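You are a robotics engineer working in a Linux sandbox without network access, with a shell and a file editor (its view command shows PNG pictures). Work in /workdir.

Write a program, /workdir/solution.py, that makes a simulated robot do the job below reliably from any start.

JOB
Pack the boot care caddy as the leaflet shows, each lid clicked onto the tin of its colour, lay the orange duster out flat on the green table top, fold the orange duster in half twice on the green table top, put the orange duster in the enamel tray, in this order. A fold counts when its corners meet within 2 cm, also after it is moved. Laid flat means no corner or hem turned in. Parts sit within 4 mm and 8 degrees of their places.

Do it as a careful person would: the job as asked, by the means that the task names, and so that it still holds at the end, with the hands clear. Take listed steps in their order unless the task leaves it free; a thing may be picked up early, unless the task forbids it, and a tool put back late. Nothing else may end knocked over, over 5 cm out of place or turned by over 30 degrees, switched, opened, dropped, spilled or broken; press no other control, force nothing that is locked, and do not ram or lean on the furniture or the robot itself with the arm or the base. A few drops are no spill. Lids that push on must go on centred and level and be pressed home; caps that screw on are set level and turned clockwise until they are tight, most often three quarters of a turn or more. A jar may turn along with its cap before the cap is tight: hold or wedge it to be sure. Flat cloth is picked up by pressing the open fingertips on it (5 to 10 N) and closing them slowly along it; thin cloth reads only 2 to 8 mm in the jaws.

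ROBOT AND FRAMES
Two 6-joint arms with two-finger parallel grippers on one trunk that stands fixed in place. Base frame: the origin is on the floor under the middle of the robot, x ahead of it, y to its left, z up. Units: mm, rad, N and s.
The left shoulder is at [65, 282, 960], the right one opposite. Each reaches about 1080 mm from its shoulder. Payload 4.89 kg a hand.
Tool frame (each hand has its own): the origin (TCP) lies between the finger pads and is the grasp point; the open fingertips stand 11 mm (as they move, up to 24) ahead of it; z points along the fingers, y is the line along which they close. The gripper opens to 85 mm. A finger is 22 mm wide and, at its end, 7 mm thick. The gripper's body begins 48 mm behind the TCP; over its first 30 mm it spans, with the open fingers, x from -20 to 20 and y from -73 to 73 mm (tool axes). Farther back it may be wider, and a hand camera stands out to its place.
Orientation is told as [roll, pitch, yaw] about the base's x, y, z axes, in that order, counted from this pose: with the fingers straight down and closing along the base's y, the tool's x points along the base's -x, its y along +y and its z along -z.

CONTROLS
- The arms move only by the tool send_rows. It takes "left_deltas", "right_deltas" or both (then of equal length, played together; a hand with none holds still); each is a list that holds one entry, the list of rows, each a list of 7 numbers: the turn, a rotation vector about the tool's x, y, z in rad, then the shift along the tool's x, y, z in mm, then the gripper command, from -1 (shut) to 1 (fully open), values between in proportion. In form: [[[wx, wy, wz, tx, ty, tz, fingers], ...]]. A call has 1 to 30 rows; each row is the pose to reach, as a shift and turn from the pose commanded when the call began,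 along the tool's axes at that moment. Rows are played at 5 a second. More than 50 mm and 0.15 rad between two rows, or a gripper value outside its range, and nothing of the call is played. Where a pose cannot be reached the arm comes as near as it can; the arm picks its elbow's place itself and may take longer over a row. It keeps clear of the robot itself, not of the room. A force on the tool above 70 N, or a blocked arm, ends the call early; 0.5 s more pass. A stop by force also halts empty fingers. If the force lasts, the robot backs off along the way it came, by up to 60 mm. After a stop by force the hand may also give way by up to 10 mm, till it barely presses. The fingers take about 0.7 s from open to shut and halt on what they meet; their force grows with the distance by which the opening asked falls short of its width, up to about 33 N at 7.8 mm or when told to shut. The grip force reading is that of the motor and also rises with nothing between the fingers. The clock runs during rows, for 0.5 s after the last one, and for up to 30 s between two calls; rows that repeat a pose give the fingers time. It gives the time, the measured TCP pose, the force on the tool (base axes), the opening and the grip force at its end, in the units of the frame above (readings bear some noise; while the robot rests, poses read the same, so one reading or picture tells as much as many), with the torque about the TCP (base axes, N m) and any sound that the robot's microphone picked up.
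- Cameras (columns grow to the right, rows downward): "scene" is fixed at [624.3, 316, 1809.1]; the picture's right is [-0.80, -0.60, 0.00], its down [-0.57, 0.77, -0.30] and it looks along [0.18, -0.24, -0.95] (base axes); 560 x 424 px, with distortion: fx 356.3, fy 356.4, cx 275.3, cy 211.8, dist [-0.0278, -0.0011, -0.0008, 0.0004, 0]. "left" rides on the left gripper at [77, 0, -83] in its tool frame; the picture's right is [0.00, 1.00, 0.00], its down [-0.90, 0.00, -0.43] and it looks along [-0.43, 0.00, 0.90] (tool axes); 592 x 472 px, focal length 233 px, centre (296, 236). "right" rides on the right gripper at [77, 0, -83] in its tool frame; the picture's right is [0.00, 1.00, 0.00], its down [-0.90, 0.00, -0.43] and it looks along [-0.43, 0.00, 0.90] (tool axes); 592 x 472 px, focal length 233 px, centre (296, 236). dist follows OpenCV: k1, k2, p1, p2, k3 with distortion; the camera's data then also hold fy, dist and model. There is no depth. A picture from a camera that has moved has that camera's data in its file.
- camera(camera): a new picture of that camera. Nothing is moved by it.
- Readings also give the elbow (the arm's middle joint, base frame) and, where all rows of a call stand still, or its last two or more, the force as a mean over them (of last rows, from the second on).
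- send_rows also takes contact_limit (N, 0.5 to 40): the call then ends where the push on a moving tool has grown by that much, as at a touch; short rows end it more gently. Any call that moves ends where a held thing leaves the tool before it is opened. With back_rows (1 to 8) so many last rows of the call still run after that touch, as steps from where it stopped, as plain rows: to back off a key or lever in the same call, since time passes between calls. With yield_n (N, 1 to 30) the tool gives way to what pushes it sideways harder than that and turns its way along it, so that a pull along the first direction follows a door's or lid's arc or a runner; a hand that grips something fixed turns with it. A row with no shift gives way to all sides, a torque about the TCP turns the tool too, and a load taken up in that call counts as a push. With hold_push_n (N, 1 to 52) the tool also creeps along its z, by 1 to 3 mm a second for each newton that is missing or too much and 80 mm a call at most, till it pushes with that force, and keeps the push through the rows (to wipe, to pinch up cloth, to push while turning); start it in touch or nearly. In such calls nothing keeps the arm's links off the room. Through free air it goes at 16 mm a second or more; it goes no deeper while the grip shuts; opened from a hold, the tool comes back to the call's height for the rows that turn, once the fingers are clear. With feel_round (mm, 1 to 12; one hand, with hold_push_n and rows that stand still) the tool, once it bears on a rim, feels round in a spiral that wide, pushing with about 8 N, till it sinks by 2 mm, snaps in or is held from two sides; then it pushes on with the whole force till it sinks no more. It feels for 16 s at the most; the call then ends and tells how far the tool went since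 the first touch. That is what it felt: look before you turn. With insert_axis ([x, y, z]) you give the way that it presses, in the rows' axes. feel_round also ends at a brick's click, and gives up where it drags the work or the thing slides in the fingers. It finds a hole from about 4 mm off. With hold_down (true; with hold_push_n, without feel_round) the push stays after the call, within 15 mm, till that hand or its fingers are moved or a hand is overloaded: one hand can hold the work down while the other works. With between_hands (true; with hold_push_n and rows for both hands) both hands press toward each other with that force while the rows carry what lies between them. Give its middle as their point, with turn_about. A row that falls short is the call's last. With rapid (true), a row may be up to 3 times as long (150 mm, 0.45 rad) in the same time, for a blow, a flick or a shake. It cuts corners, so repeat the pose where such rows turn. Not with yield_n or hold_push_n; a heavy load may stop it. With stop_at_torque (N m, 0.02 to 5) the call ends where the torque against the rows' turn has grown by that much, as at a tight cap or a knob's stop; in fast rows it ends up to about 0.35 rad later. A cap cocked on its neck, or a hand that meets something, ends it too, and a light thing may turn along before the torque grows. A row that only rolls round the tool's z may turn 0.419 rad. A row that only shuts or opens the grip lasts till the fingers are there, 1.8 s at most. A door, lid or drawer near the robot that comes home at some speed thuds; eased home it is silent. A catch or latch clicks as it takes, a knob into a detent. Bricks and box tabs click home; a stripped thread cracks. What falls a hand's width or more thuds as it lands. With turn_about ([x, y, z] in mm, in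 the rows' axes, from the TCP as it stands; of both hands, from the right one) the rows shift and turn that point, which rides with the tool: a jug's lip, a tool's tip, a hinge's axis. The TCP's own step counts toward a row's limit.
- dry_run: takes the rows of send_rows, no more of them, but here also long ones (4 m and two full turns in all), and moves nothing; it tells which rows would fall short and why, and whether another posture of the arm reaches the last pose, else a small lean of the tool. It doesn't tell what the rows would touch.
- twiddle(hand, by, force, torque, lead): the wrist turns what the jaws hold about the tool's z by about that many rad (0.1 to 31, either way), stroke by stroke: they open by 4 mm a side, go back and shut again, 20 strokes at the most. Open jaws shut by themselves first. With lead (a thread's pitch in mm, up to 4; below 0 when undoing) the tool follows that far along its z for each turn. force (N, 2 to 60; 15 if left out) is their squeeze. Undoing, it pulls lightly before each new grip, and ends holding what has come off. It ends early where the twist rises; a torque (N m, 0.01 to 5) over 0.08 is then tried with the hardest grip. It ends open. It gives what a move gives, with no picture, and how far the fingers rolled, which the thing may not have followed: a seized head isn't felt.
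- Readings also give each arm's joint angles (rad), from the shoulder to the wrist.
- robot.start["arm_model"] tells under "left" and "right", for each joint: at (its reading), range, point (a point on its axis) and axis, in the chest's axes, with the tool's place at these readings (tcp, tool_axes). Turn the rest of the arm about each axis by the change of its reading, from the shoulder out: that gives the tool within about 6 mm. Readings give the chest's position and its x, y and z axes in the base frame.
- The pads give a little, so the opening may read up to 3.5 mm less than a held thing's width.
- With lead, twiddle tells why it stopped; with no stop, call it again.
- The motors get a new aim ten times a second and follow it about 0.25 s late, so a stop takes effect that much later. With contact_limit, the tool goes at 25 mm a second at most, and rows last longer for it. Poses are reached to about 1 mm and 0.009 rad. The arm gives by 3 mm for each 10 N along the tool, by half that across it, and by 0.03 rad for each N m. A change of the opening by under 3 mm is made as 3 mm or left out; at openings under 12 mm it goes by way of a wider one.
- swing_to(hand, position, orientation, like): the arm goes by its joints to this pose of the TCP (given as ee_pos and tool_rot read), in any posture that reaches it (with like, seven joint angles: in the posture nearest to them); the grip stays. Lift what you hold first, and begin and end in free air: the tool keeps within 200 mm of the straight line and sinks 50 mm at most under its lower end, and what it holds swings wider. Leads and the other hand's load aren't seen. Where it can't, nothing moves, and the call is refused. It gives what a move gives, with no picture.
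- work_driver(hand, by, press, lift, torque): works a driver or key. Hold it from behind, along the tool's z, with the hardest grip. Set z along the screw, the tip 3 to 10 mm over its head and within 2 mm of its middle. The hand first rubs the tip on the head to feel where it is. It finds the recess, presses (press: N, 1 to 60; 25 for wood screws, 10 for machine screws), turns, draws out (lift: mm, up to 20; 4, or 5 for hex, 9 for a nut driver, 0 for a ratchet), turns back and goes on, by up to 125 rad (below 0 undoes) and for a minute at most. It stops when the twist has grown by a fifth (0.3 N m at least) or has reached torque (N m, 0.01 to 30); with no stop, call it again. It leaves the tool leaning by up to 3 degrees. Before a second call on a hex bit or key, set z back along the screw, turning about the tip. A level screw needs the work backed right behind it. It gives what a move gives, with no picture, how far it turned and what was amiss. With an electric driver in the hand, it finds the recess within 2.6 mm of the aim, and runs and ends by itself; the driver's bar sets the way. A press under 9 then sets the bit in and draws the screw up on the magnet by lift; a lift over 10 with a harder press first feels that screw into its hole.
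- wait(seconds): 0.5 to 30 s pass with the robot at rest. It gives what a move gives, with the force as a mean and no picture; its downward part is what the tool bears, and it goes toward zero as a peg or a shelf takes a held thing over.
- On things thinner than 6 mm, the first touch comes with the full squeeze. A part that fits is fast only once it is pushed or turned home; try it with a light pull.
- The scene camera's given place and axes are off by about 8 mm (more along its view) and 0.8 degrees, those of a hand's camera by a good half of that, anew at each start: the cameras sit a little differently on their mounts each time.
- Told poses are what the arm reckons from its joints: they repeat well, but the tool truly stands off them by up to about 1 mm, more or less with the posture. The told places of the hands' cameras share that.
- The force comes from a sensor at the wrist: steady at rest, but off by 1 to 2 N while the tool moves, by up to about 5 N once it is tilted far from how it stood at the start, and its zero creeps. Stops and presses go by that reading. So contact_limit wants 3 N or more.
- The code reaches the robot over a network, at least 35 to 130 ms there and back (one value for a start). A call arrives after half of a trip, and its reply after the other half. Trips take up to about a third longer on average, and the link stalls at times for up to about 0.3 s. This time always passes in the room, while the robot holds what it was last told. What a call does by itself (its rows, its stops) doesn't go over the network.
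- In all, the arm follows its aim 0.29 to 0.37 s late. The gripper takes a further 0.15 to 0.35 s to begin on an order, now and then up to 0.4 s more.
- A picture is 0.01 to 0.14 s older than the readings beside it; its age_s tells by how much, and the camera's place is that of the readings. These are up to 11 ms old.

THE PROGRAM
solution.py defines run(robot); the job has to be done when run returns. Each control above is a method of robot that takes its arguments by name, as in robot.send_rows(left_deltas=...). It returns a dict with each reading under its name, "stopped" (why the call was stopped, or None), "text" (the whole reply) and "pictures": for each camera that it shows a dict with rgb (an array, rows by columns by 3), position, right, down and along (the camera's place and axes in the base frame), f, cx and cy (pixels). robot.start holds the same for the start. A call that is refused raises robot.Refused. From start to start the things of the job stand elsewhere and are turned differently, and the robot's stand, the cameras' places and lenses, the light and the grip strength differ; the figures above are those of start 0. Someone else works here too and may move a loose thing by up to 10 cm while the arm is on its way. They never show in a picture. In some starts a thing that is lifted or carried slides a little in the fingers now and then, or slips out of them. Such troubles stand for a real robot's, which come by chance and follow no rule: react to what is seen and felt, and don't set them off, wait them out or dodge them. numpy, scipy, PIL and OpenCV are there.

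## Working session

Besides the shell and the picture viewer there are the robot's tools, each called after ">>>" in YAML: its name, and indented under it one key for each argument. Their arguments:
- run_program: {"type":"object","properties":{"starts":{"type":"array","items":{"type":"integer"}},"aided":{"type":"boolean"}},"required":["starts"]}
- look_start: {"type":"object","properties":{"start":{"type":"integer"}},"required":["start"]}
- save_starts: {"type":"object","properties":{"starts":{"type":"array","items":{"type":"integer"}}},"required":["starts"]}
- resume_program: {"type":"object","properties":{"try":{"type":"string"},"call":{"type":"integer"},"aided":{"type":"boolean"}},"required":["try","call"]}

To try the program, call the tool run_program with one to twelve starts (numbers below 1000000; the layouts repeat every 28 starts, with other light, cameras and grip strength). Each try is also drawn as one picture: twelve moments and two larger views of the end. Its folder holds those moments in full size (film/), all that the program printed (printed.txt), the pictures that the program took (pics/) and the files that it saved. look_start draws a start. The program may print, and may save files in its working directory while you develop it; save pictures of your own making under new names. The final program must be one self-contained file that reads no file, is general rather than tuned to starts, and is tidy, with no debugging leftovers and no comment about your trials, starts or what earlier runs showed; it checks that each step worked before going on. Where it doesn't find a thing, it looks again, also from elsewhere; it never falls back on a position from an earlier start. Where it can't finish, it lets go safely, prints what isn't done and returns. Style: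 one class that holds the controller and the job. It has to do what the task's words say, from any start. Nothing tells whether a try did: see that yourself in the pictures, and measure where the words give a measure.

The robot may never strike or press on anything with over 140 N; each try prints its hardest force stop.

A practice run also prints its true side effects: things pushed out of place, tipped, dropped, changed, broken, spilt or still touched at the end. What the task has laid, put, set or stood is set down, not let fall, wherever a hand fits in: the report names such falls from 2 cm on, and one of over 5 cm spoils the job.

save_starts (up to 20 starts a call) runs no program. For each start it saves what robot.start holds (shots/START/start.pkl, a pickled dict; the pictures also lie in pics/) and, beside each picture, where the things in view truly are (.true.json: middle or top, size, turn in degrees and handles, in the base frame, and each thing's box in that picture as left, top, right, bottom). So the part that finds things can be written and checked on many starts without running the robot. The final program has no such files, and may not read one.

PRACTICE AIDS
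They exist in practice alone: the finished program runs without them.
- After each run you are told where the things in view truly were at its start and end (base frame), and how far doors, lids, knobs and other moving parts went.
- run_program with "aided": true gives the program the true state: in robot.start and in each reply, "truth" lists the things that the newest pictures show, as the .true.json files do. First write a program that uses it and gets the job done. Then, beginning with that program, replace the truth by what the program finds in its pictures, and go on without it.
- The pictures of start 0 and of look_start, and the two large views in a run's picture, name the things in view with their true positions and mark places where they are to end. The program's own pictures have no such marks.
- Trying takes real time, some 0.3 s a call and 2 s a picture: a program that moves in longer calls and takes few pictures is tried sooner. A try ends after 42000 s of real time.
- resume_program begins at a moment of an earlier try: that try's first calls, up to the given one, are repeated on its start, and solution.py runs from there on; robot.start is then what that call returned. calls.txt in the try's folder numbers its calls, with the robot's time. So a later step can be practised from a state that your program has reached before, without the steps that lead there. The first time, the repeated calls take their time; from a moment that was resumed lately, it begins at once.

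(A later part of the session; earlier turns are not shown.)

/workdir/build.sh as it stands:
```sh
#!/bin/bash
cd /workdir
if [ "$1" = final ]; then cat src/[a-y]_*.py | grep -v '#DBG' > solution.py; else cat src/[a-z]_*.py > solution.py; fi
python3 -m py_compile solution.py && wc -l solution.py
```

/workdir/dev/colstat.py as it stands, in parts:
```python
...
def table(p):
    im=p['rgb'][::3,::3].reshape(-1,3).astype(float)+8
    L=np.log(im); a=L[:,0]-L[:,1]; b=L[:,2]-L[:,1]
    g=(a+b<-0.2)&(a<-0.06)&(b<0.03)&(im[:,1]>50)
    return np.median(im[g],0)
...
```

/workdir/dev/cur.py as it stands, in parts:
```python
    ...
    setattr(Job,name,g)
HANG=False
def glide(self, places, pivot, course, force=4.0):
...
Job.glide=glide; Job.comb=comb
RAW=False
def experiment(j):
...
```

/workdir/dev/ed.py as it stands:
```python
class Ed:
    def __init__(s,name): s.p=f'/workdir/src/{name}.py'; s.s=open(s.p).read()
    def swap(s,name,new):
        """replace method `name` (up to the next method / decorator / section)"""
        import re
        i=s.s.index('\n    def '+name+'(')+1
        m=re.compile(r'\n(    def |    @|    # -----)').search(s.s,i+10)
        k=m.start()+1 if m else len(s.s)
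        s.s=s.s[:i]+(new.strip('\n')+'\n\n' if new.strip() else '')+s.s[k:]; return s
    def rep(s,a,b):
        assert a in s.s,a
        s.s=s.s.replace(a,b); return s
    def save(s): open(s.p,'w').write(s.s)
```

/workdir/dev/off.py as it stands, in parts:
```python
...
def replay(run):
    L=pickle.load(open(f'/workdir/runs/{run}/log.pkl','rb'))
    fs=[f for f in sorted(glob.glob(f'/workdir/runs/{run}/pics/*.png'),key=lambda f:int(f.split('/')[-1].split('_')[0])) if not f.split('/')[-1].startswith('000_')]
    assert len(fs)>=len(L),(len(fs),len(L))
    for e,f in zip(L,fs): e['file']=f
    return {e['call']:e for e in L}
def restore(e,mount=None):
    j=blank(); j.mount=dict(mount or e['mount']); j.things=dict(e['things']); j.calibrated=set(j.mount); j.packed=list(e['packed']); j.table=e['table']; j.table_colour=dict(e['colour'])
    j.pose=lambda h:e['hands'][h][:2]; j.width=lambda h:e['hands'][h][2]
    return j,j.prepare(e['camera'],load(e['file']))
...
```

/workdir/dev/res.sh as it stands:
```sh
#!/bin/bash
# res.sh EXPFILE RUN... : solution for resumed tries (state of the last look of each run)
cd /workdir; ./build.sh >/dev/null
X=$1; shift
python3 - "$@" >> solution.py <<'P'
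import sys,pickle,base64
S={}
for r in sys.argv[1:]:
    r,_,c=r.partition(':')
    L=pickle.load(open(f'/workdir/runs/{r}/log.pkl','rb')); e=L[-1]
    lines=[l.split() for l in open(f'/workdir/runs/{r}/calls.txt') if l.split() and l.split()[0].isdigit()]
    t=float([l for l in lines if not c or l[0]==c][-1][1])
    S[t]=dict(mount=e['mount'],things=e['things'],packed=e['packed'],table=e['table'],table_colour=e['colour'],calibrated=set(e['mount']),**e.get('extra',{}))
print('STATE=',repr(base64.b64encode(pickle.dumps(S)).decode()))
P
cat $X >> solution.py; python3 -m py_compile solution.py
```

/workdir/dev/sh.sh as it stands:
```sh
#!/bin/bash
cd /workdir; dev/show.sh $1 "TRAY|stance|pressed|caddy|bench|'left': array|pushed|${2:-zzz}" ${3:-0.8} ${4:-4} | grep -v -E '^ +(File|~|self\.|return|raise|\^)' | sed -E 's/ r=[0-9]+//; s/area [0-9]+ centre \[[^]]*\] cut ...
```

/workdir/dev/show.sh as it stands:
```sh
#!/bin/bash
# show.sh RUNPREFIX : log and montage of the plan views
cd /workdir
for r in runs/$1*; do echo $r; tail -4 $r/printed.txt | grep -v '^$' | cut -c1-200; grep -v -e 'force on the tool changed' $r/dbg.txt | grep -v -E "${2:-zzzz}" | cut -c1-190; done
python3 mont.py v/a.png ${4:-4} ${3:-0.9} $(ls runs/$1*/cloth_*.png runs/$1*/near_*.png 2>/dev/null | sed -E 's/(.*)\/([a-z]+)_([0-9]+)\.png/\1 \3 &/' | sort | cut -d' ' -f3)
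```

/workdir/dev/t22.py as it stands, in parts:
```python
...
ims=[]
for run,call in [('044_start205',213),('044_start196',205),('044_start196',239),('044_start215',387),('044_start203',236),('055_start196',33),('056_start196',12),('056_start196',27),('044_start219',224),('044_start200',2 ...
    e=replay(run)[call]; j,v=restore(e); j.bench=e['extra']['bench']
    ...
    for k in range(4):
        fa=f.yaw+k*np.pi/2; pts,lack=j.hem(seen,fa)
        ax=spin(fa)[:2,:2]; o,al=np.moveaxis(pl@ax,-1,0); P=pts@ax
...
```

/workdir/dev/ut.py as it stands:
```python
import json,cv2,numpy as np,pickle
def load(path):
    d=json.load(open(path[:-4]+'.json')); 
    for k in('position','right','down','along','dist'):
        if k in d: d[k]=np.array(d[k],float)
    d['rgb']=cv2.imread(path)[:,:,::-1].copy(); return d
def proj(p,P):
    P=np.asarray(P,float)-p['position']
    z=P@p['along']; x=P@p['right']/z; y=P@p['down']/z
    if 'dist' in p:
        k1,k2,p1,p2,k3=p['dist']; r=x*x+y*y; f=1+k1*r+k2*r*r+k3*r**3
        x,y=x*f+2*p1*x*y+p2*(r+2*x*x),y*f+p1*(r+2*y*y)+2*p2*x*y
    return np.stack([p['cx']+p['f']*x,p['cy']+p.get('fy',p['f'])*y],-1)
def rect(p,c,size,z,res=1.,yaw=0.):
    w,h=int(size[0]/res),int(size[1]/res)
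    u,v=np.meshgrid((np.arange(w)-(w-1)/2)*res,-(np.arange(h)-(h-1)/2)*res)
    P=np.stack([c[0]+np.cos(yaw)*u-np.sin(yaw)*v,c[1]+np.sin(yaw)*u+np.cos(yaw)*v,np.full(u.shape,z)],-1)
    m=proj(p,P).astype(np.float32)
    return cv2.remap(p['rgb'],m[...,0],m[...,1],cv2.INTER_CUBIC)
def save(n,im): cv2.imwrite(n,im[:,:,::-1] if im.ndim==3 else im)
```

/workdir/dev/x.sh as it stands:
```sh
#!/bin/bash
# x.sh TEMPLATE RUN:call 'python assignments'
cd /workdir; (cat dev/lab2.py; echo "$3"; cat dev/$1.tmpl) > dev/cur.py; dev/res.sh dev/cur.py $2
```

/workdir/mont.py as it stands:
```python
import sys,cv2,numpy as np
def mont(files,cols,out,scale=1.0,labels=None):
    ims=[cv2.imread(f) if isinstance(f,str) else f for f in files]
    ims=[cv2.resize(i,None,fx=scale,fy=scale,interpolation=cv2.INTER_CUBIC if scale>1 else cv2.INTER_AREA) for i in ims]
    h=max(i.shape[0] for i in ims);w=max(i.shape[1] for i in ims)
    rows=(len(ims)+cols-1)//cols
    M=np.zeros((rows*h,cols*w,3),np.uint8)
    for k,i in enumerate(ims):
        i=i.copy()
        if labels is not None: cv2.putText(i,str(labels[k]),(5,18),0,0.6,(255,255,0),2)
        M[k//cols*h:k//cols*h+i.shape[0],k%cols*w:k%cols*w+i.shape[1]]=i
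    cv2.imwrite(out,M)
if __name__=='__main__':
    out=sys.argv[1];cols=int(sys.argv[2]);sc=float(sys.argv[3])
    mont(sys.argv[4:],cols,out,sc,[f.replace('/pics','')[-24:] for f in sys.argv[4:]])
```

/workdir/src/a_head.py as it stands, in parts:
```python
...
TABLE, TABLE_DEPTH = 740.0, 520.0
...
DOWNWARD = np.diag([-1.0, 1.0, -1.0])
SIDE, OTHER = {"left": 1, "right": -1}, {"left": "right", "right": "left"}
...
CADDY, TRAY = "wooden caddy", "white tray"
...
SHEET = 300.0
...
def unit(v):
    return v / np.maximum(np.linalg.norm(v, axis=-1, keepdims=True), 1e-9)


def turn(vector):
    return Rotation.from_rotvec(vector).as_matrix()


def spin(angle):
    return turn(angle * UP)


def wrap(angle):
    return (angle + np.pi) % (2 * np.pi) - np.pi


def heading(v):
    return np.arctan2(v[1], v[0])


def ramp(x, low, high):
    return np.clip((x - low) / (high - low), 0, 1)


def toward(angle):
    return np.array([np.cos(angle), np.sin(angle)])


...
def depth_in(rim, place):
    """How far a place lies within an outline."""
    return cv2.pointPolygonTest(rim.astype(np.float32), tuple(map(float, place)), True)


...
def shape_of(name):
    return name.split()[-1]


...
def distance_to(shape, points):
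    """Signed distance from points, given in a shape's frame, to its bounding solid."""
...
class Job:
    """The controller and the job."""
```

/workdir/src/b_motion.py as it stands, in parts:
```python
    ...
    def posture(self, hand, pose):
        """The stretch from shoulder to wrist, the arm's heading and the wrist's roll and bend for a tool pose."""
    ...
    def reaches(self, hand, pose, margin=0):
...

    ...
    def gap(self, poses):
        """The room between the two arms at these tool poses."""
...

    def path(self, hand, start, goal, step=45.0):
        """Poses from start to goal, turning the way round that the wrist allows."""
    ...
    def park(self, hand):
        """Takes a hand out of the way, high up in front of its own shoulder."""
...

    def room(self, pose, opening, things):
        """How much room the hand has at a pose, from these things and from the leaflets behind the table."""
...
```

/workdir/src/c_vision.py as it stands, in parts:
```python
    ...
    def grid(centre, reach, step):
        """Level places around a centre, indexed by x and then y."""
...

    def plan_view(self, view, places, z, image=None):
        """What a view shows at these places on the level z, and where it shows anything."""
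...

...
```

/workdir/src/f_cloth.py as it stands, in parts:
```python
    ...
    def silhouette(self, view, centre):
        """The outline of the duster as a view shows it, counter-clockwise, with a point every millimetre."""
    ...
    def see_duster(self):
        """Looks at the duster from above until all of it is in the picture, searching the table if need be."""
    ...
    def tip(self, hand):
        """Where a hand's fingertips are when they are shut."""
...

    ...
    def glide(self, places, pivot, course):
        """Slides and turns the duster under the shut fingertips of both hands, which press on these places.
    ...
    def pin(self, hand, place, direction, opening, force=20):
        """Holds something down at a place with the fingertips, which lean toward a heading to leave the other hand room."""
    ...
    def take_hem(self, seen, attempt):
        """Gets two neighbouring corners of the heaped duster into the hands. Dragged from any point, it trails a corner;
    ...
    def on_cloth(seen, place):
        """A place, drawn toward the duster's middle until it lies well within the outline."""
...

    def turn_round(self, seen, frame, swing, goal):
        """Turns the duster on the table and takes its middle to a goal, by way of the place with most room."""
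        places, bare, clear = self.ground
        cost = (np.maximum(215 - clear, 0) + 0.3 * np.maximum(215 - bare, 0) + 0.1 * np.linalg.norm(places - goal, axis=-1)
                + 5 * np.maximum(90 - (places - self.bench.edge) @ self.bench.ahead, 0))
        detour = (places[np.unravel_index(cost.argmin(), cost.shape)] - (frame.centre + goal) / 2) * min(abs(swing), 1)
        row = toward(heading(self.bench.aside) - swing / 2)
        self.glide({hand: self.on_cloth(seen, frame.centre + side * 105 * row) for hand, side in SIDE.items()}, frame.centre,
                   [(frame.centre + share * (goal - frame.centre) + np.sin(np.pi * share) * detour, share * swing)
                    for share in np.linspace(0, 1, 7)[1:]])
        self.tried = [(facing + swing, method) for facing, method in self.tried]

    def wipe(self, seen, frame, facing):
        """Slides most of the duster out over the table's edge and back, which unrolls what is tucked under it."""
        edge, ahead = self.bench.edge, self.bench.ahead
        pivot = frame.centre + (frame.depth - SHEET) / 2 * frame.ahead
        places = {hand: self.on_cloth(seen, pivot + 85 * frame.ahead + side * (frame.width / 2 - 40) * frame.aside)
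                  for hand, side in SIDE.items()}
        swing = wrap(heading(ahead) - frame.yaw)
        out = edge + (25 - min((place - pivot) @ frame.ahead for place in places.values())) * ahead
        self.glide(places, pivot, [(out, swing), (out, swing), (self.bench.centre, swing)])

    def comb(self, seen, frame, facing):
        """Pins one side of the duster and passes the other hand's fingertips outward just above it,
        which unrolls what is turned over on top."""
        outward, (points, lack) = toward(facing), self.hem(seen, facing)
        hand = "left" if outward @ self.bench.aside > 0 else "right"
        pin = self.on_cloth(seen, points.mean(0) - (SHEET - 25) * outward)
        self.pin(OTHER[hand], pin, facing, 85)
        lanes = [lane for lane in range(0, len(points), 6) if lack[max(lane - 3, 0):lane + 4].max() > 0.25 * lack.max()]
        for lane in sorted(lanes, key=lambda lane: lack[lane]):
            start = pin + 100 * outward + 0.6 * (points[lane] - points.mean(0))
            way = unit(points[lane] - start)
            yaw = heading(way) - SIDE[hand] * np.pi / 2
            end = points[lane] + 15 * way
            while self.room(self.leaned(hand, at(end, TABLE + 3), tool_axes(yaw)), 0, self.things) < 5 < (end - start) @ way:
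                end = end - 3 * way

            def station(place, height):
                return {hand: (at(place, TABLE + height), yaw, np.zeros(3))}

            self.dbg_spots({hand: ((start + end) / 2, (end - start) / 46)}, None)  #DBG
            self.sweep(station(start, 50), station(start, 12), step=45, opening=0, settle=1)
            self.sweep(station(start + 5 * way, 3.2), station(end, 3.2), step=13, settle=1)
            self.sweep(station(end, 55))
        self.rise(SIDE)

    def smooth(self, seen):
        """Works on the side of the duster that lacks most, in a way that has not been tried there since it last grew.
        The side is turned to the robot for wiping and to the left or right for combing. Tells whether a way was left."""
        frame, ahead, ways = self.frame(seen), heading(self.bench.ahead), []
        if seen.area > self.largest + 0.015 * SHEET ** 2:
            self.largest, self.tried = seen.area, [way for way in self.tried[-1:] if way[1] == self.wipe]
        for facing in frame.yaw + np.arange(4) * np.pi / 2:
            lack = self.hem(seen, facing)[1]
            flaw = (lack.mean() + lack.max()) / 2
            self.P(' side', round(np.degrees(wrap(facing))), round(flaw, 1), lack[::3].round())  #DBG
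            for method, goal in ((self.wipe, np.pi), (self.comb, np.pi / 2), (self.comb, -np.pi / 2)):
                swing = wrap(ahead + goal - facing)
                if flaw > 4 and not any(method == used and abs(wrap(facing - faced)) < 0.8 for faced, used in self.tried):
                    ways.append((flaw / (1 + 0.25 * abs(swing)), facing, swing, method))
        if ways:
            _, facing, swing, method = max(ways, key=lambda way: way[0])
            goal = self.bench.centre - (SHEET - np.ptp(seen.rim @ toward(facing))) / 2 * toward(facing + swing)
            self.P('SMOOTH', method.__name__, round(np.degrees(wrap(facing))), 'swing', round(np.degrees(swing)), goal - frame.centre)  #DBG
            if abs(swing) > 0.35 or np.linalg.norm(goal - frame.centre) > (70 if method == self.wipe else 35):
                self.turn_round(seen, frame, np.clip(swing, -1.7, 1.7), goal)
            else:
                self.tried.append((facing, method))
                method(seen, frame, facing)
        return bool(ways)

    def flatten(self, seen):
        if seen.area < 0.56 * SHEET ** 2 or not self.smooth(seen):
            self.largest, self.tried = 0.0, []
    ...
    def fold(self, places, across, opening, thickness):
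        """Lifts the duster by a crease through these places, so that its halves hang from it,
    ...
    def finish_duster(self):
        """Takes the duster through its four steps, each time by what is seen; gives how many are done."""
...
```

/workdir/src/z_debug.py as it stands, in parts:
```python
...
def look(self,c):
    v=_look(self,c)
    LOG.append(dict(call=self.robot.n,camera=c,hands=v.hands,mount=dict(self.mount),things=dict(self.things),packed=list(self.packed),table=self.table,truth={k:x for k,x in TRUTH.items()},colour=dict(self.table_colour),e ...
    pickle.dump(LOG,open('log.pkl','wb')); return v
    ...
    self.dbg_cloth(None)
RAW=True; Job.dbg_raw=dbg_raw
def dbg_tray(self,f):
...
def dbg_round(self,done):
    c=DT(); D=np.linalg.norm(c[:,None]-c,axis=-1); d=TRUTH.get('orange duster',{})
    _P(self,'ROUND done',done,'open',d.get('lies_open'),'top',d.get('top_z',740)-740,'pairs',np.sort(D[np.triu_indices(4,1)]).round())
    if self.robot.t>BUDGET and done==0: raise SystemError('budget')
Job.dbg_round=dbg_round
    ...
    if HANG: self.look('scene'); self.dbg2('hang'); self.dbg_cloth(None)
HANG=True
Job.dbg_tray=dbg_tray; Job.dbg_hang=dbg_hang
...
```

View /workdir/v/a.png

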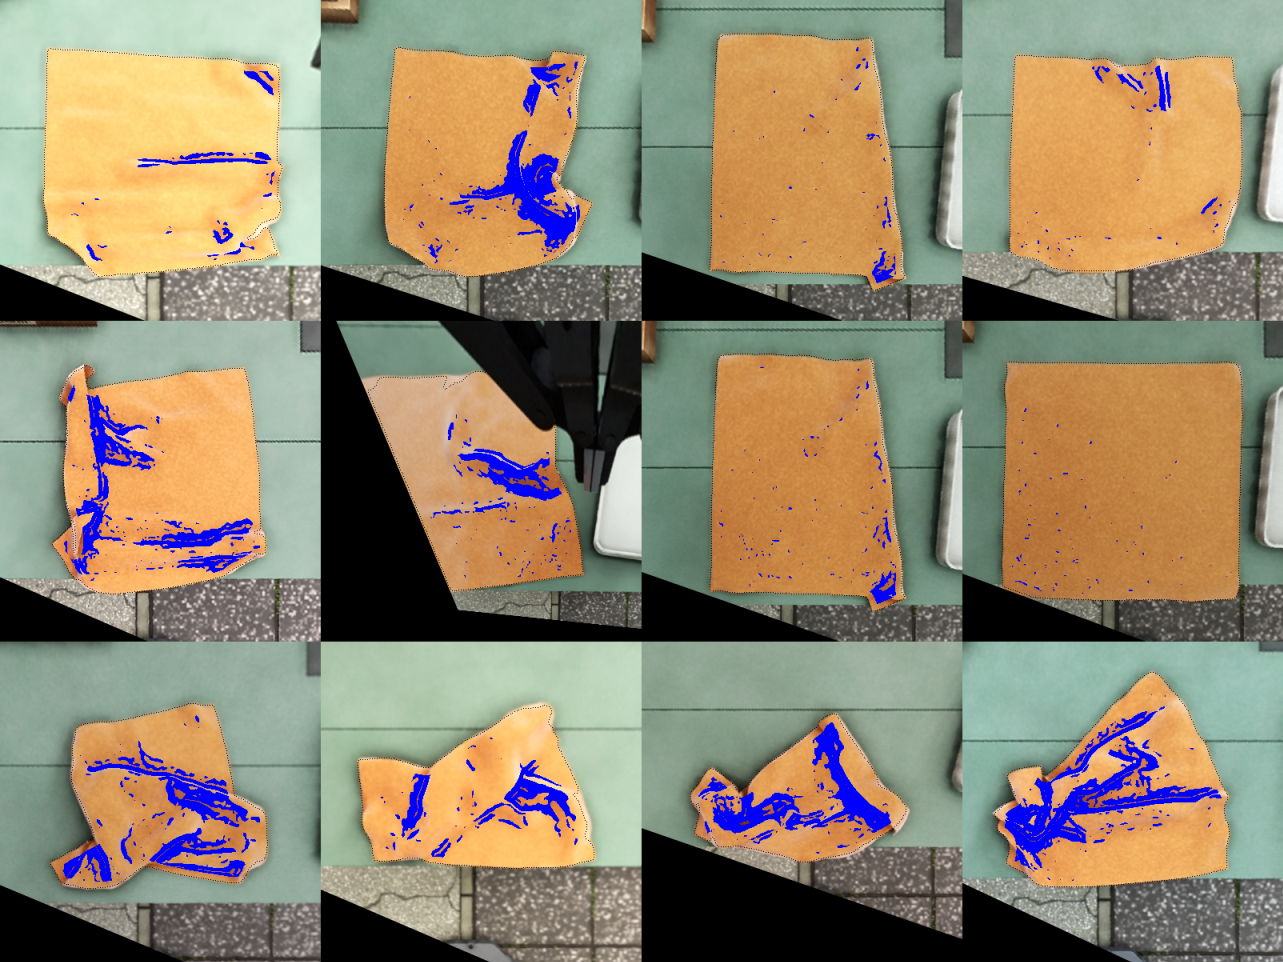

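```bash
cd /workdir && python3 - <<'E'
import sys,re; sys.path.insert(0,'dev')
from ed import Ed
e=Ed('f_cloth')
e.swap('hem','''
    def hem(self, seen, facing):
        """Where the hem that faces this way belongs: points along it, how far the duster stays from each,
        and how sharply the cloth is shaded where a flap turned over on top would lie."""
        axes = spin(facing)[:2, :2]
        low, high = np.percentile(seen.rim @ axes, (7, 93), axis=0)
        points = np.linspace((low[0] + SHEET, low[1]), (low[0] + SHEET, high[1]), 25) @ axes.T
        lack = np.array([max(-depth_in(seen.rim, point), 0) for point in points])
        places = self.grid(seen.centre, 200, 2)
        out, along = np.moveaxis(places @ axes, -1, 0)
        depth = np.interp(along, (points @ axes)[:, 1], lack)
        inside = cv2.fillPoly(np.zeros(out.shape, np.uint8), [((seen.rim - places[0, 0])[:, ::-1] / 2).astype(np.int32)], 1)
        band = ndimage.binary_erosion(inside, iterations=5) & (depth > 0.3 * lack.max()) & (low[0] + SHEET - out < 2 * depth + 25)
        shading = ndimage.gaussian_gradient_magnitude(self.plan_view(seen.view, places, TABLE + 2)[0][..., 2], 0.7) / 2
        return SimpleNamespace(facing=facing, points=points, lack=lack, shading=np.percentile(np.append(shading[band], 0), 96))
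''')
e.rep("def wipe(self, seen, frame, facing):","def wipe(self, seen, frame, hem):")
e.rep("pivot = frame.centre + (frame.depth - SHEET) / 2 * frame.ahead","pivot = hem.points.mean(0) + SHEET / 2 * frame.ahead")
e.rep("def comb(self, seen, frame, facing):","def comb(self, seen, frame, hem):")
e.rep("outward, (points, lack) = toward(facing), self.hem(seen, facing)","outward, points, lack = toward(hem.facing), hem.points, hem.lack")
e.rep("self.pin(OTHER[hand], pin, facing, 85)","self.pin(OTHER[hand], pin, hem.facing, 85)")
e.swap('smooth','''
    def smooth(self, seen):
        """Works on the side of the duster that lacks most, in a way that has not been tried there since it last grew.
        The side is turned to the robot for wiping and to the left or right for combing. Tells whether a way was left."""
        frame, ahead, ways = self.frame(seen), heading(self.bench.ahead), []
        if seen.area > self.largest + 0.015 * SHEET ** 2:
            self.largest, self.tried = seen.area, [way for way in self.tried[-1:] if way[1] == self.wipe]
        for facing in frame.yaw + np.arange(4) * np.pi / 2:
            hem = self.hem(seen, facing)
            flaw, on_top = np.ptp(hem.lack) + hem.lack.mean(), ramp(hem.shading, 0.025, 0.05)
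            self.P(' side', round(np.degrees(wrap(facing))), round(flaw, 1), round(100 * hem.shading, 1), hem.lack[::3].round())  #DBG
            for method, goal, odds in ((self.wipe, np.pi, 1.0), (self.comb, np.pi / 2, 0.4 + 0.8 * on_top),
                                       (self.comb, -np.pi / 2, 0.4 + 0.8 * on_top)):
                swing = wrap(ahead + goal - facing)
                if flaw > 5 and not any(method == used and abs(wrap(facing - faced)) < 0.8 for faced, used in self.tried):
                    ways.append((odds * flaw / (1 + 0.25 * abs(swing)), hem, swing, method))
        if ways:
            _, hem, swing, method = max(ways, key=lambda way: way[0])
            middle = hem.points.mean(0) - SHEET / 2 * toward(hem.facing)
            self.P('SMOOTH', method.__name__, round(np.degrees(wrap(hem.facing))), 'swing', round(np.degrees(swing)), self.bench.centre - middle)  #DBG
            if abs(swing) > 0.35 or np.linalg.norm(self.bench.centre - middle) > (90 if method == self.wipe else 40):
                self.turn_round(seen, middle, np.clip(swing, -1.7, 1.7))
            else:
                self.tried.append((hem.facing, method))
                method(seen, frame, hem)
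        return bool(ways)
''')
e.swap('turn_round','''
    def turn_round(self, seen, middle, swing):
        """Turns the duster on the table and takes its middle to the bench's, by way of the place with most room."""
        (places, bare, clear), goal = self.ground, self.bench.centre
        cost = (np.maximum(215 - clear, 0) + 0.3 * np.maximum(215 - bare, 0) + 0.1 * np.linalg.norm(places - goal, axis=-1)
                + 5 * np.maximum(90 - (places - self.bench.edge) @ self.bench.ahead, 0))
        detour = (places[np.unravel_index(cost.argmin(), cost.shape)] - (middle + goal) / 2) * min(abs(swing), 1)
        row = toward(heading(self.bench.aside) - swing / 2)
        self.P('detour', detour)  #DBG
        self.glide({hand: self.on_cloth(seen, seen.centre + side * 105 * row) for hand, side in SIDE.items()}, middle,
                   [(middle + share * (goal - middle) + np.sin(np.pi * share) * detour, share * swing)
                    for share in np.linspace(0, 1, 7)[1:]])
        self.tried = [(facing + swing, method) for facing, method in self.tried]
''')
e.save()
z=Ed('z_debug'); z.rep("crease=self.crease,","crease=self.crease,ground=self.ground,").rep("LOG.append(dict(","for e in LOG: e['extra'].pop('ground',None)\n    LOG.append(dict(").rep("RAW=True","RAW=False").rep("HANG=True","HANG=False").save()
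E
cat > dev/x24.tmpl <<'E'
def experiment(j):
    global ROUNDS
    j.pinched={}
    if j.ground is None:
        pl=j.grid((700,0),900,4); loc=pl@j.table.axes[:2,:2]
        bare=np.all((loc>j.table.low)&(loc<j.table.high),-1)&~((pl[...,0]>880)&(pl[...,1]<-140))
        for n in (CADDY,TRAY):
            p,a=j.things[n]; bare&=distance_to(shape_of(n),(np.dstack([pl,0*bare+TABLE+9])-p)@a)>0
        clear=bare|(loc[...,1]<j.table.low[1]+12)&(loc[...,1]>j.table.low[1]-200)
        j.ground=pl,*(4*(ndimage.distance_transform_edt(f)-ndimage.distance_transform_edt(~f)) for f in (bare,clear))
    ROUNDS=NR
    j.P('DONE',j.finish_duster()); j.see_duster()
E
dev/x.sh x24 044_start196:205 'NR=5'
sed -i "s/pts,lack=j.hem(seen,fa)/h=j.hem(seen,fa); out.append(f'{np.ptp(h.lack)+h.lack.mean():.0f}\/{100*h.shading:.1f}'); continue/" dev/t22.py; cd dev; python3 t22.py
```

```text
Traceback (most recent call last):
  File "/workdir/dev/t22.py", line 11, in <module>
    fa=f.yaw+k*np.pi/2; h=j.hem(seen,fa); out.append(f'{np.ptp(h.lack)+h.lack.mean():.0f}/{100*h.shading:.1f}'); continue
                          ~~~~~^^^^^^^^^
TypeError: Job.hem() missing 1 required positional argument: 'facing'
```

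>>> resume_program:
  try: "044_start196"
  call: 205
  aided: true

```text
start 196: the program ran to its end; ended at 373 s after 4 calls; force stops 0; side effects: none; picture: runs/057_start196/film.png
truly, at the start (base frame, mm): boot care caddy middle [956.0, 351.0, 753.0], turned -92.0 degrees; black polish tin middle [733.0, 222.0, 757.0], turned 140.0 degrees; red polish tin middle [790.0, 25.0, 757.0], turned -13.0 degrees; green polish tin middle [745.0, 407.0, 757.0], turned 74.0 degrees; black shoe brush middle [941.0, 154.0, 757.0], turned -108.0 degrees; yellow shoe brush middle [823.0, 306.0, 757.0], turned -99.0 degrees; leather oil bottle middle [871.0, 130.0, 777.0], turned -4.0 degrees; black tin lid middle [667.0, 135.0, 746.0], turned -94.0 degrees; red tin lid middle [646.0, 439.0, 746.0], turned 39.0 degrees; green tin lid middle [693.0, 322.0, 746.0], turned -125.0 degrees; orange duster middle [941.0, -319.0, 763.0], its own corners [[997.0, -248.0, 744.0], [1008.0, -305.0, 750.0], [828.0, -340.0, 741.0], [893.0, -220.0, 747.0]], 28% lying open; green table top top [850.0, -210.0, 740.0], turned -90.0 degrees; tray top [726.0, -229.0, 744.0], turned -95.0 degrees; enamel tray middle [726.0, -229.0, 752.0], turned -95.0 degrees
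truly, at the end (base frame, mm): boot care caddy middle [957.0, 351.0, 753.0], turned -92.0 degrees; black polish tin middle [981.0, 443.0, 769.0], turned 144.0 degrees; red polish tin middle [979.0, 374.0, 769.0], turned 15.0 degrees; green polish tin middle [978.0, 307.0, 769.0], turned 66.0 degrees; black shoe brush middle [923.0, 415.0, 769.0], turned -92.0 degrees; yellow shoe brush middle [920.0, 291.0, 769.0], turned -92.0 degrees; leather oil bottle middle [974.0, 247.0, 789.0], turned 12.0 degrees; black tin lid middle [981.0, 443.0, 783.0], turned -55.0 degrees; red tin lid middle [979.0, 374.0, 783.0], turned 67.0 degrees; green tin lid middle [978.0, 307.0, 783.0], turned -85.0 degrees; orange duster middle [717.0, 56.0, 745.0], its own corners [[669.0, -66.0, 741.0], [625.0, 162.0, 741.0], [863.0, 181.0, 741.0], [847.0, -9.0, 762.0]], 70% lying open; green table top top [850.0, -210.0, 740.0], turned -90.0 degrees; tray top [727.0, -229.0, 744.0], turned -95.0 degrees; enamel tray middle [727.0, -229.0, 752.0], turned -95.0 degrees
Traceback (most recent call last):
  File "solution.py", line 1926, in run
    experiment(j)
    ~~~~~~~~~~^^^
  File "solution.py", line 1955, in experiment
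    j.P('DONE',j.finish_duster()); j.see_duster()
               ~~~~~~~~~~~~~~~^^
  File "solution.py", line 1795, in finish_duster
    steps[done](seen)
    ~~~~~~~~~~~^^^^^^
  File "solution.py", line 1657, in flatten
    if seen.area < 0.56 * SHEET ** 2 or not self.smooth(seen):
                                            ~~~~~~~~~~~^^^^^^
  File "solution.py", line 1637, in smooth
    hem = self.hem(seen, facing)
TypeError: Job.hem() missing 1 required positional argument: 'facing'
```

```bash
cd /workdir; dev/sh.sh 057 'zzz' 0.7 4
```

```text
runs/057_start196
 hem = self.hem(seen,facing)
TypeError: Job.hem() missing 1 required positional argument: 'facing'
 2 t=371 CLOTH open 0.7 top 777.0 [[669,-66,741],[625,162,741],[863,181,741],[847,-9,762]]
 4 t=373 CLOTH open 0.7 top 777.0 [[669,-66,741],[625,162,741],[863,181,741],[847,-9,762]]
 4 t=373 frame -4.0 290 262 fill 0.818 miss 50 blunt [1.1 3.4 1. 1.4] [ 88. 81. 91. 129.]
 4 t=373 ROUND done 0 open 0.7 top 37.0 pairs [188. 192. 232. 239. 281. 314.]
```

View /workdir/v/a.png

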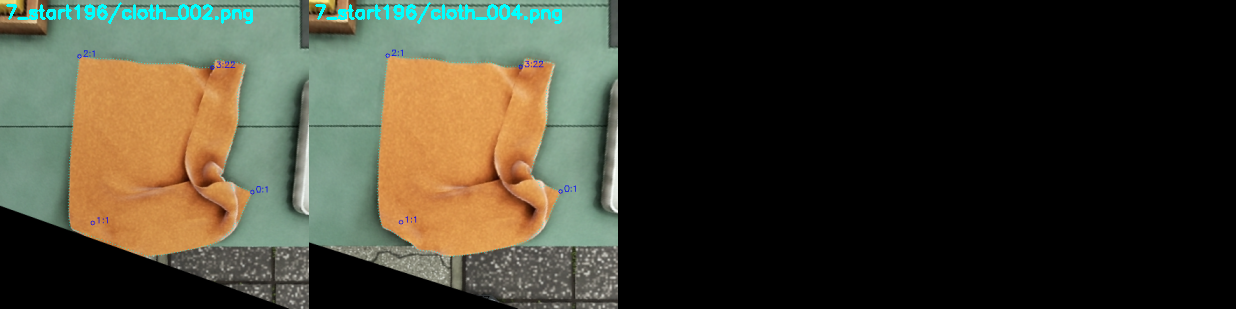

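```bash
cd /workdir && python3 - <<'E'
import sys; sys.path.insert(0,'dev')
from ed import Ed
e=Ed('f_cloth'); e.rep("    @staticmethod\n    def hem(self","    def hem(self").save()
E
cat > dev/fake.py <<'E'
from off import *
class Fake:
    class Refused(Exception): pass
    def __init__(s,e):
        s.p={h:e['hands'][h][:2] for h in SIDE}; s.w={h:85. for h in SIDE}; s.rows=0; s.calls=0; s.gap=1e9; s.reach=0; s.start=s.read()
    def read(s):
        o={'chest position':[0,0,960.],'text':'','stopped':None}
        for h in SIDE:
            o[h+'_ee_pos']=s.p[h][0]; o[h+'_tool_rot']=Rotation.from_matrix(s.p[h][1]@DOWNWARD).as_euler('xyz'); o[h+'_width']=max(s.w[h],2.2); o[h+'_contact_force']=[0,0,0]
        return o
    def send_rows(s,**k):
        s.calls+=1; tr={}
        for h in SIDE:
            if h+'_deltas' not in k: continue
            P,A=s.p[h]; rows=k[h+'_deltas'][0]; tr[h]=[]
            for n,r in enumerate(rows):
                q=P+A@r[3:6],A@turn(r[:3])
                d,a=np.linalg.norm(q[0]-s.p[h][0]),Rotation.from_matrix(q[1].T@s.p[h][1]).magnitude()
                if d>50 or a>0.15: raise s.Refused(f'{h} row {n+1} {d:.0f} {a:.2f}')
                s.p[h]=q; s.w[h]=(r[6]+1)*42.5; tr[h].append(q)
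                if not s.j.reaches(h,q,-3): s.bad.add((h,s.calls,round(s.j.posture(h,q)[0],-1),round(s.j.posture(h,q)[2],0)))
        s.rows+=len(rows)
        s.gap=min(s.gap,min(s.j.gap({**s.p,**{h:t[n] for h,t in tr.items()}}) for n in range(len(rows))))
        return s.read()
def ground(j):
    pl=j.grid((700,0),900,4); loc=pl@j.table.axes[:2,:2]
    bare=np.all((loc>j.table.low)&(loc<j.table.high),-1)
    for n in (CADDY,TRAY):
        p,a=j.things[n]; bare&=distance_to(shape_of(n),(np.dstack([pl,0*bare+TABLE+9])-p)@a)>0
    clear=bare|(loc[...,1]<j.table.low[1]+12)&(loc[...,1]>j.table.low[1]-200)
    j.ground=pl,*(4*(ndimage.distance_transform_edt(f)-ndimage.distance_transform_edt(~f)) for f in (bare,clear))
def rig(e,verbose=False):
    j0,v=restore(e); f=Fake(e); j=Job(f); f.j=j; f.bad=set()
    for k in('mount','things','calibrated','packed','table','table_colour'): setattr(j,k,getattr(j0,k))
    j.bench=e['extra']['bench']; j.duster=e['extra']['duster']; ground(j)
    for n in('dbg2','dbg_cloth','dbg_spots','dbg_hang','dbg_round','dbg_raw','P'): setattr(j,n,lambda *a:None)
    if verbose: j.P=lambda *a:print('   ',*a)
    j.look=lambda c:v
    return j,f,v
def trial(name,j,f,fn):
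    f.rows=f.calls=0; f.gap=1e9; f.bad=set(); t=time.time()
    try: fn(); r='ok'
    except (RuntimeError,Fake.Refused) as x:
        import traceback; r=f'FAIL {x} {[q.name for q in traceback.extract_tb(x.__traceback__)][2:]}'
    print(f'{name}: {r} time {f.rows*.2+f.calls*.65:.0f}s gap {f.gap:.0f} cpu {time.time()-t:.1f} {sorted(f.bad)[:4] or ""}')
E
cat > dev/t23.py <<'E'
from fake import *
for run,call in [('044_start205',213),('044_start196',205),('044_start196',239),('044_start215',387),('044_start203',236)]:
    e=replay(run)[call]; print(run,call)
    j,f,v=rig(e,True); seen=j.silhouette(v,j.bench.centre); trial('smooth',j,f,lambda:j.smooth(seen))
    fr=j.frame(seen)
    for name,fn in dict(wipe=lambda j:j.wipe(seen,fr,j.hem(seen,fr.yaw+np.pi)),combL=lambda j:j.comb(seen,fr,j.hem(seen,fr.yaw+np.pi/2)),combR=lambda j:j.comb(seen,fr,j.hem(seen,fr.yaw-np.pi/2)),
        turnP=lambda j:j.turn_round(seen,fr.centre,1.7),turnM=lambda j:j.turn_round(seen,fr.centre,-1.7)).items():
        j,f,v=rig(e); trial(' '+name,j,f,lambda:(fn(j),j.see_duster()))
E
cd dev; python3 t23.py
```

```text
044_start205 213
     side -2 42.6 1.6 [38. 36. 31. 30. 30. 29. 27. 26. 25.]
     side 88 51.0 2.5 [ 8.  7.  7.  7.  7.  8. 12. 19. 46.]
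     side 178 79.5 2.1 [64. 38. 20. 24. 28. 32. 37. 44. 50.]
     side -92 33.8 2.7 [27.  7.  8.  7.  3. 10.  9. 10. 17.]
    SMOOTH wipe 178 swing 2 [ 44.66 -21.11]
smooth: ok time 16s gap 98 cpu 0.4 
 wipe: ok time 21s gap 98 cpu 0.5 
 combL: ok time 28s gap 45 cpu 0.8 
 combR: ok time 51s gap 40 cpu 1.4 
 turnP: ok time 20s gap 78 cpu 0.5 
 turnM: ok time 21s gap 81 cpu 0.5 
044_start196 205
     side -5 38.9 3.2 [20. 16. 24. 26. 28. 30. 27. 29. 27.]
     side 85 79.6 1.5 [59. 58. 58. 57. 58. 58. 61. 66. 76.]
     side 175 70.5 6.9 [56. 42. 28. 24. 21. 27. 35. 44. 55.]
     side -95 95.3 7.7 [75. 57. 46. 39. 55. 68. 65. 67. 61.]
    SMOOTH comb -95 swing 5 [33.43  8.52]
smooth: ok time 45s gap 40 cpu 1.3 
 wipe: ok time 22s gap 59 cpu 0.5 
 combL: ok time 48s gap 40 cpu 1.3 
 combR: ok time 50s gap 40 cpu 1.4 
 turnP: ok time 21s gap 70 cpu 0.5 
 turnM: ok time 21s gap 73 cpu 0.5 
044_start196 239
     side -1 45.1 0.0 [39. 11.  6.  6.  2.  1.  1.  1.  9.]
     side 89 71.2 1.2 [70. 67. 66. 65. 65. 64. 65. 66. 64.]
     side 179 7.8 1.4 [5. 3. 4. 4. 3. 3. 2. 0. 0.]
     side -91 124.1 1.8 [ 57.  61.  66.  74.  76.  83.  90.  96. 103.]
    SMOOTH wipe -91 swing -89 [-3.13 46.23]
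    detour [-6.57 55.11]
smooth: ok time 16s gap 78 cpu 0.4 
 wipe: ok time 22s gap 32 cpu 0.5 
 combL: ok time 49s gap 40 cpu 1.3 
 combR: ok time 48s gap 40 cpu 1.4 
 turnP: ok time 21s gap 74 cpu 0.5 
 turnM: ok time 21s gap 72 cpu 0.5 
044_start215 387
     side -1 47.1 2.4 [35. 31. 33. 33. 43. 35. 35. 34. 34.]
     side 89 28.2 1.3 [17. 15. 14. 13. 12. 12. 13. 13. 26.]
     side 179 82.0 1.6 [50. 40. 32. 33. 33. 41. 49. 58. 70.]
     side -91 58.2 1.8 [49. 32. 25. 13. 11. 11. 12. 18. 24.]
    SMOOTH wipe 179 swing 1 [64.52 14.48]
smooth: ok time 16s gap 90 cpu 0.4 
 wipe: ok time 22s gap 90 cpu 0.5 
 combL: ok time 50s gap 40 cpu 1.4 
 combR: ok time 50s gap 40 cpu 1.3 
 turnP: ok time 21s gap 67 cpu 0.3 
 turnM: ok time 21s gap 65 cpu 0.4 
044_start203 236
     side 7 59.7 1.8 [40. 38. 36. 37. 39. 39. 17. 18. 35.]
     side 97 89.2 7.1 [66. 67. 64. 57. 55. 42. 32. 46. 59.]
     side -173 68.7 6.0 [49. 38. 35. 34. 35. 37. 40. 50. 62.]
     side -83 68.7 4.1 [66. 57. 60. 57. 54. 53. 53. 54. 56.]
    SMOOTH comb 97 swing -7 [ 40.11 -15.92]
    detour [ 0.86 -8.3 ]
smooth: ok time 12s gap 79 cpu 0.4 
 wipe: ok time 21s gap 62 cpu 0.5 
 combL: ok time 51s gap 40 cpu 2.3 
 combR: ok time 50s gap 40 cpu 1.7 
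 turnP: ok time 20s gap 78 cpu 0.6 
 turnM: ok time 20s gap 79 cpu 0.6 
```

```bash
cd /workdir && python3 - <<'E'
import sys; sys.path.insert(0,'dev')
from ed import Ed
e=Ed('f_cloth')
e.swap('fold_first','''
    def fold_first(self, seen):
        """Squares the flat duster up on the bench if need be, else folds it."""
        frame, bench = self.frame(seen), self.bench
        swing = wrap(heading(bench.ahead) - frame.yaw)
        if abs(swing) > 0.2 or np.linalg.norm(frame.centre - bench.centre) > 40 or ((seen.rim - bench.edge) @ bench.ahead).min() < -2:
            return self.turn_round(seen, frame.centre, swing)
        self.fold({hand: seen.centre + side * (SHEET / 2 - 37) * frame.aside for hand, side in SIDE.items()},
                  frame.ahead, 42, 1.5)
''')
e.save()
E
cat > dev/t24.py <<'E'
from fake import *
for run,calls in [('044_start196',(159,176,188)),('044_start203',(190,207,219)),('044_start219',(178,195,207))]:
    L=replay(run); e=L[calls[0]]; print(run)
    j,f,v=rig(e); seen=j.silhouette(v,j.duster)
    def sil(view,c):
        d=unit(c-j.tip([h for h in j.pinched][0])[:2]); a=heading(d)
        P=np.array([c,c+150*toward(a+np.pi-.78),c-212*d,c+150*toward(a+np.pi+.78),c])
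        rim=np.concatenate([np.linspace(p,q,150,endpoint=False) for p,q in zip(P,P[1:])])
        return SimpleNamespace(rim=rim,centre=rim.mean(0),area=22500,cut=False)
    j.silhouette=sil
    for w in (2.2,3.0):
        j.pinched={}; [j.park(h) for h in SIDE]
        j.width=lambda h,w=w:max(f.w[h],w)
        trial(f' take_hem {w}',j,f,lambda:j.take_hem(seen,0)); trial(' spread',j,f,j.spread)
E
cd dev; python3 t24.py
```

```text
044_start196
 take_hem 2.2: ok time 77s gap 24 cpu 4.5 
 spread: ok time 14s gap 26 cpu 1.8 
 take_hem 3.0: ok time 127s gap 18 cpu 8.3 
 spread: ok time 16s gap 30 cpu 2.1 
044_start203
 take_hem 2.2: ok time 77s gap 24 cpu 4.6 
 spread: ok time 14s gap 26 cpu 1.7 
 take_hem 3.0: ok time 126s gap 18 cpu 8.2 
 spread: ok time 16s gap 31 cpu 2.1 
044_start219
 take_hem 2.2: ok time 77s gap 24 cpu 4.8 
 spread: ok time 14s gap 26 cpu 2.1 
 take_hem 3.0: ok time 126s gap 18 cpu 8.1 
 spread: ok time 16s gap 31 cpu 2.4 
```

```bash
cd /workdir && sed -i "s/if self.robot.t>BUDGET and done==0: raise/if done<4 and self.robot.t>BUDGET+300*(done>0): raise/" src/z_debug.py && ./build.sh
```

```text
1932 solution.py
```

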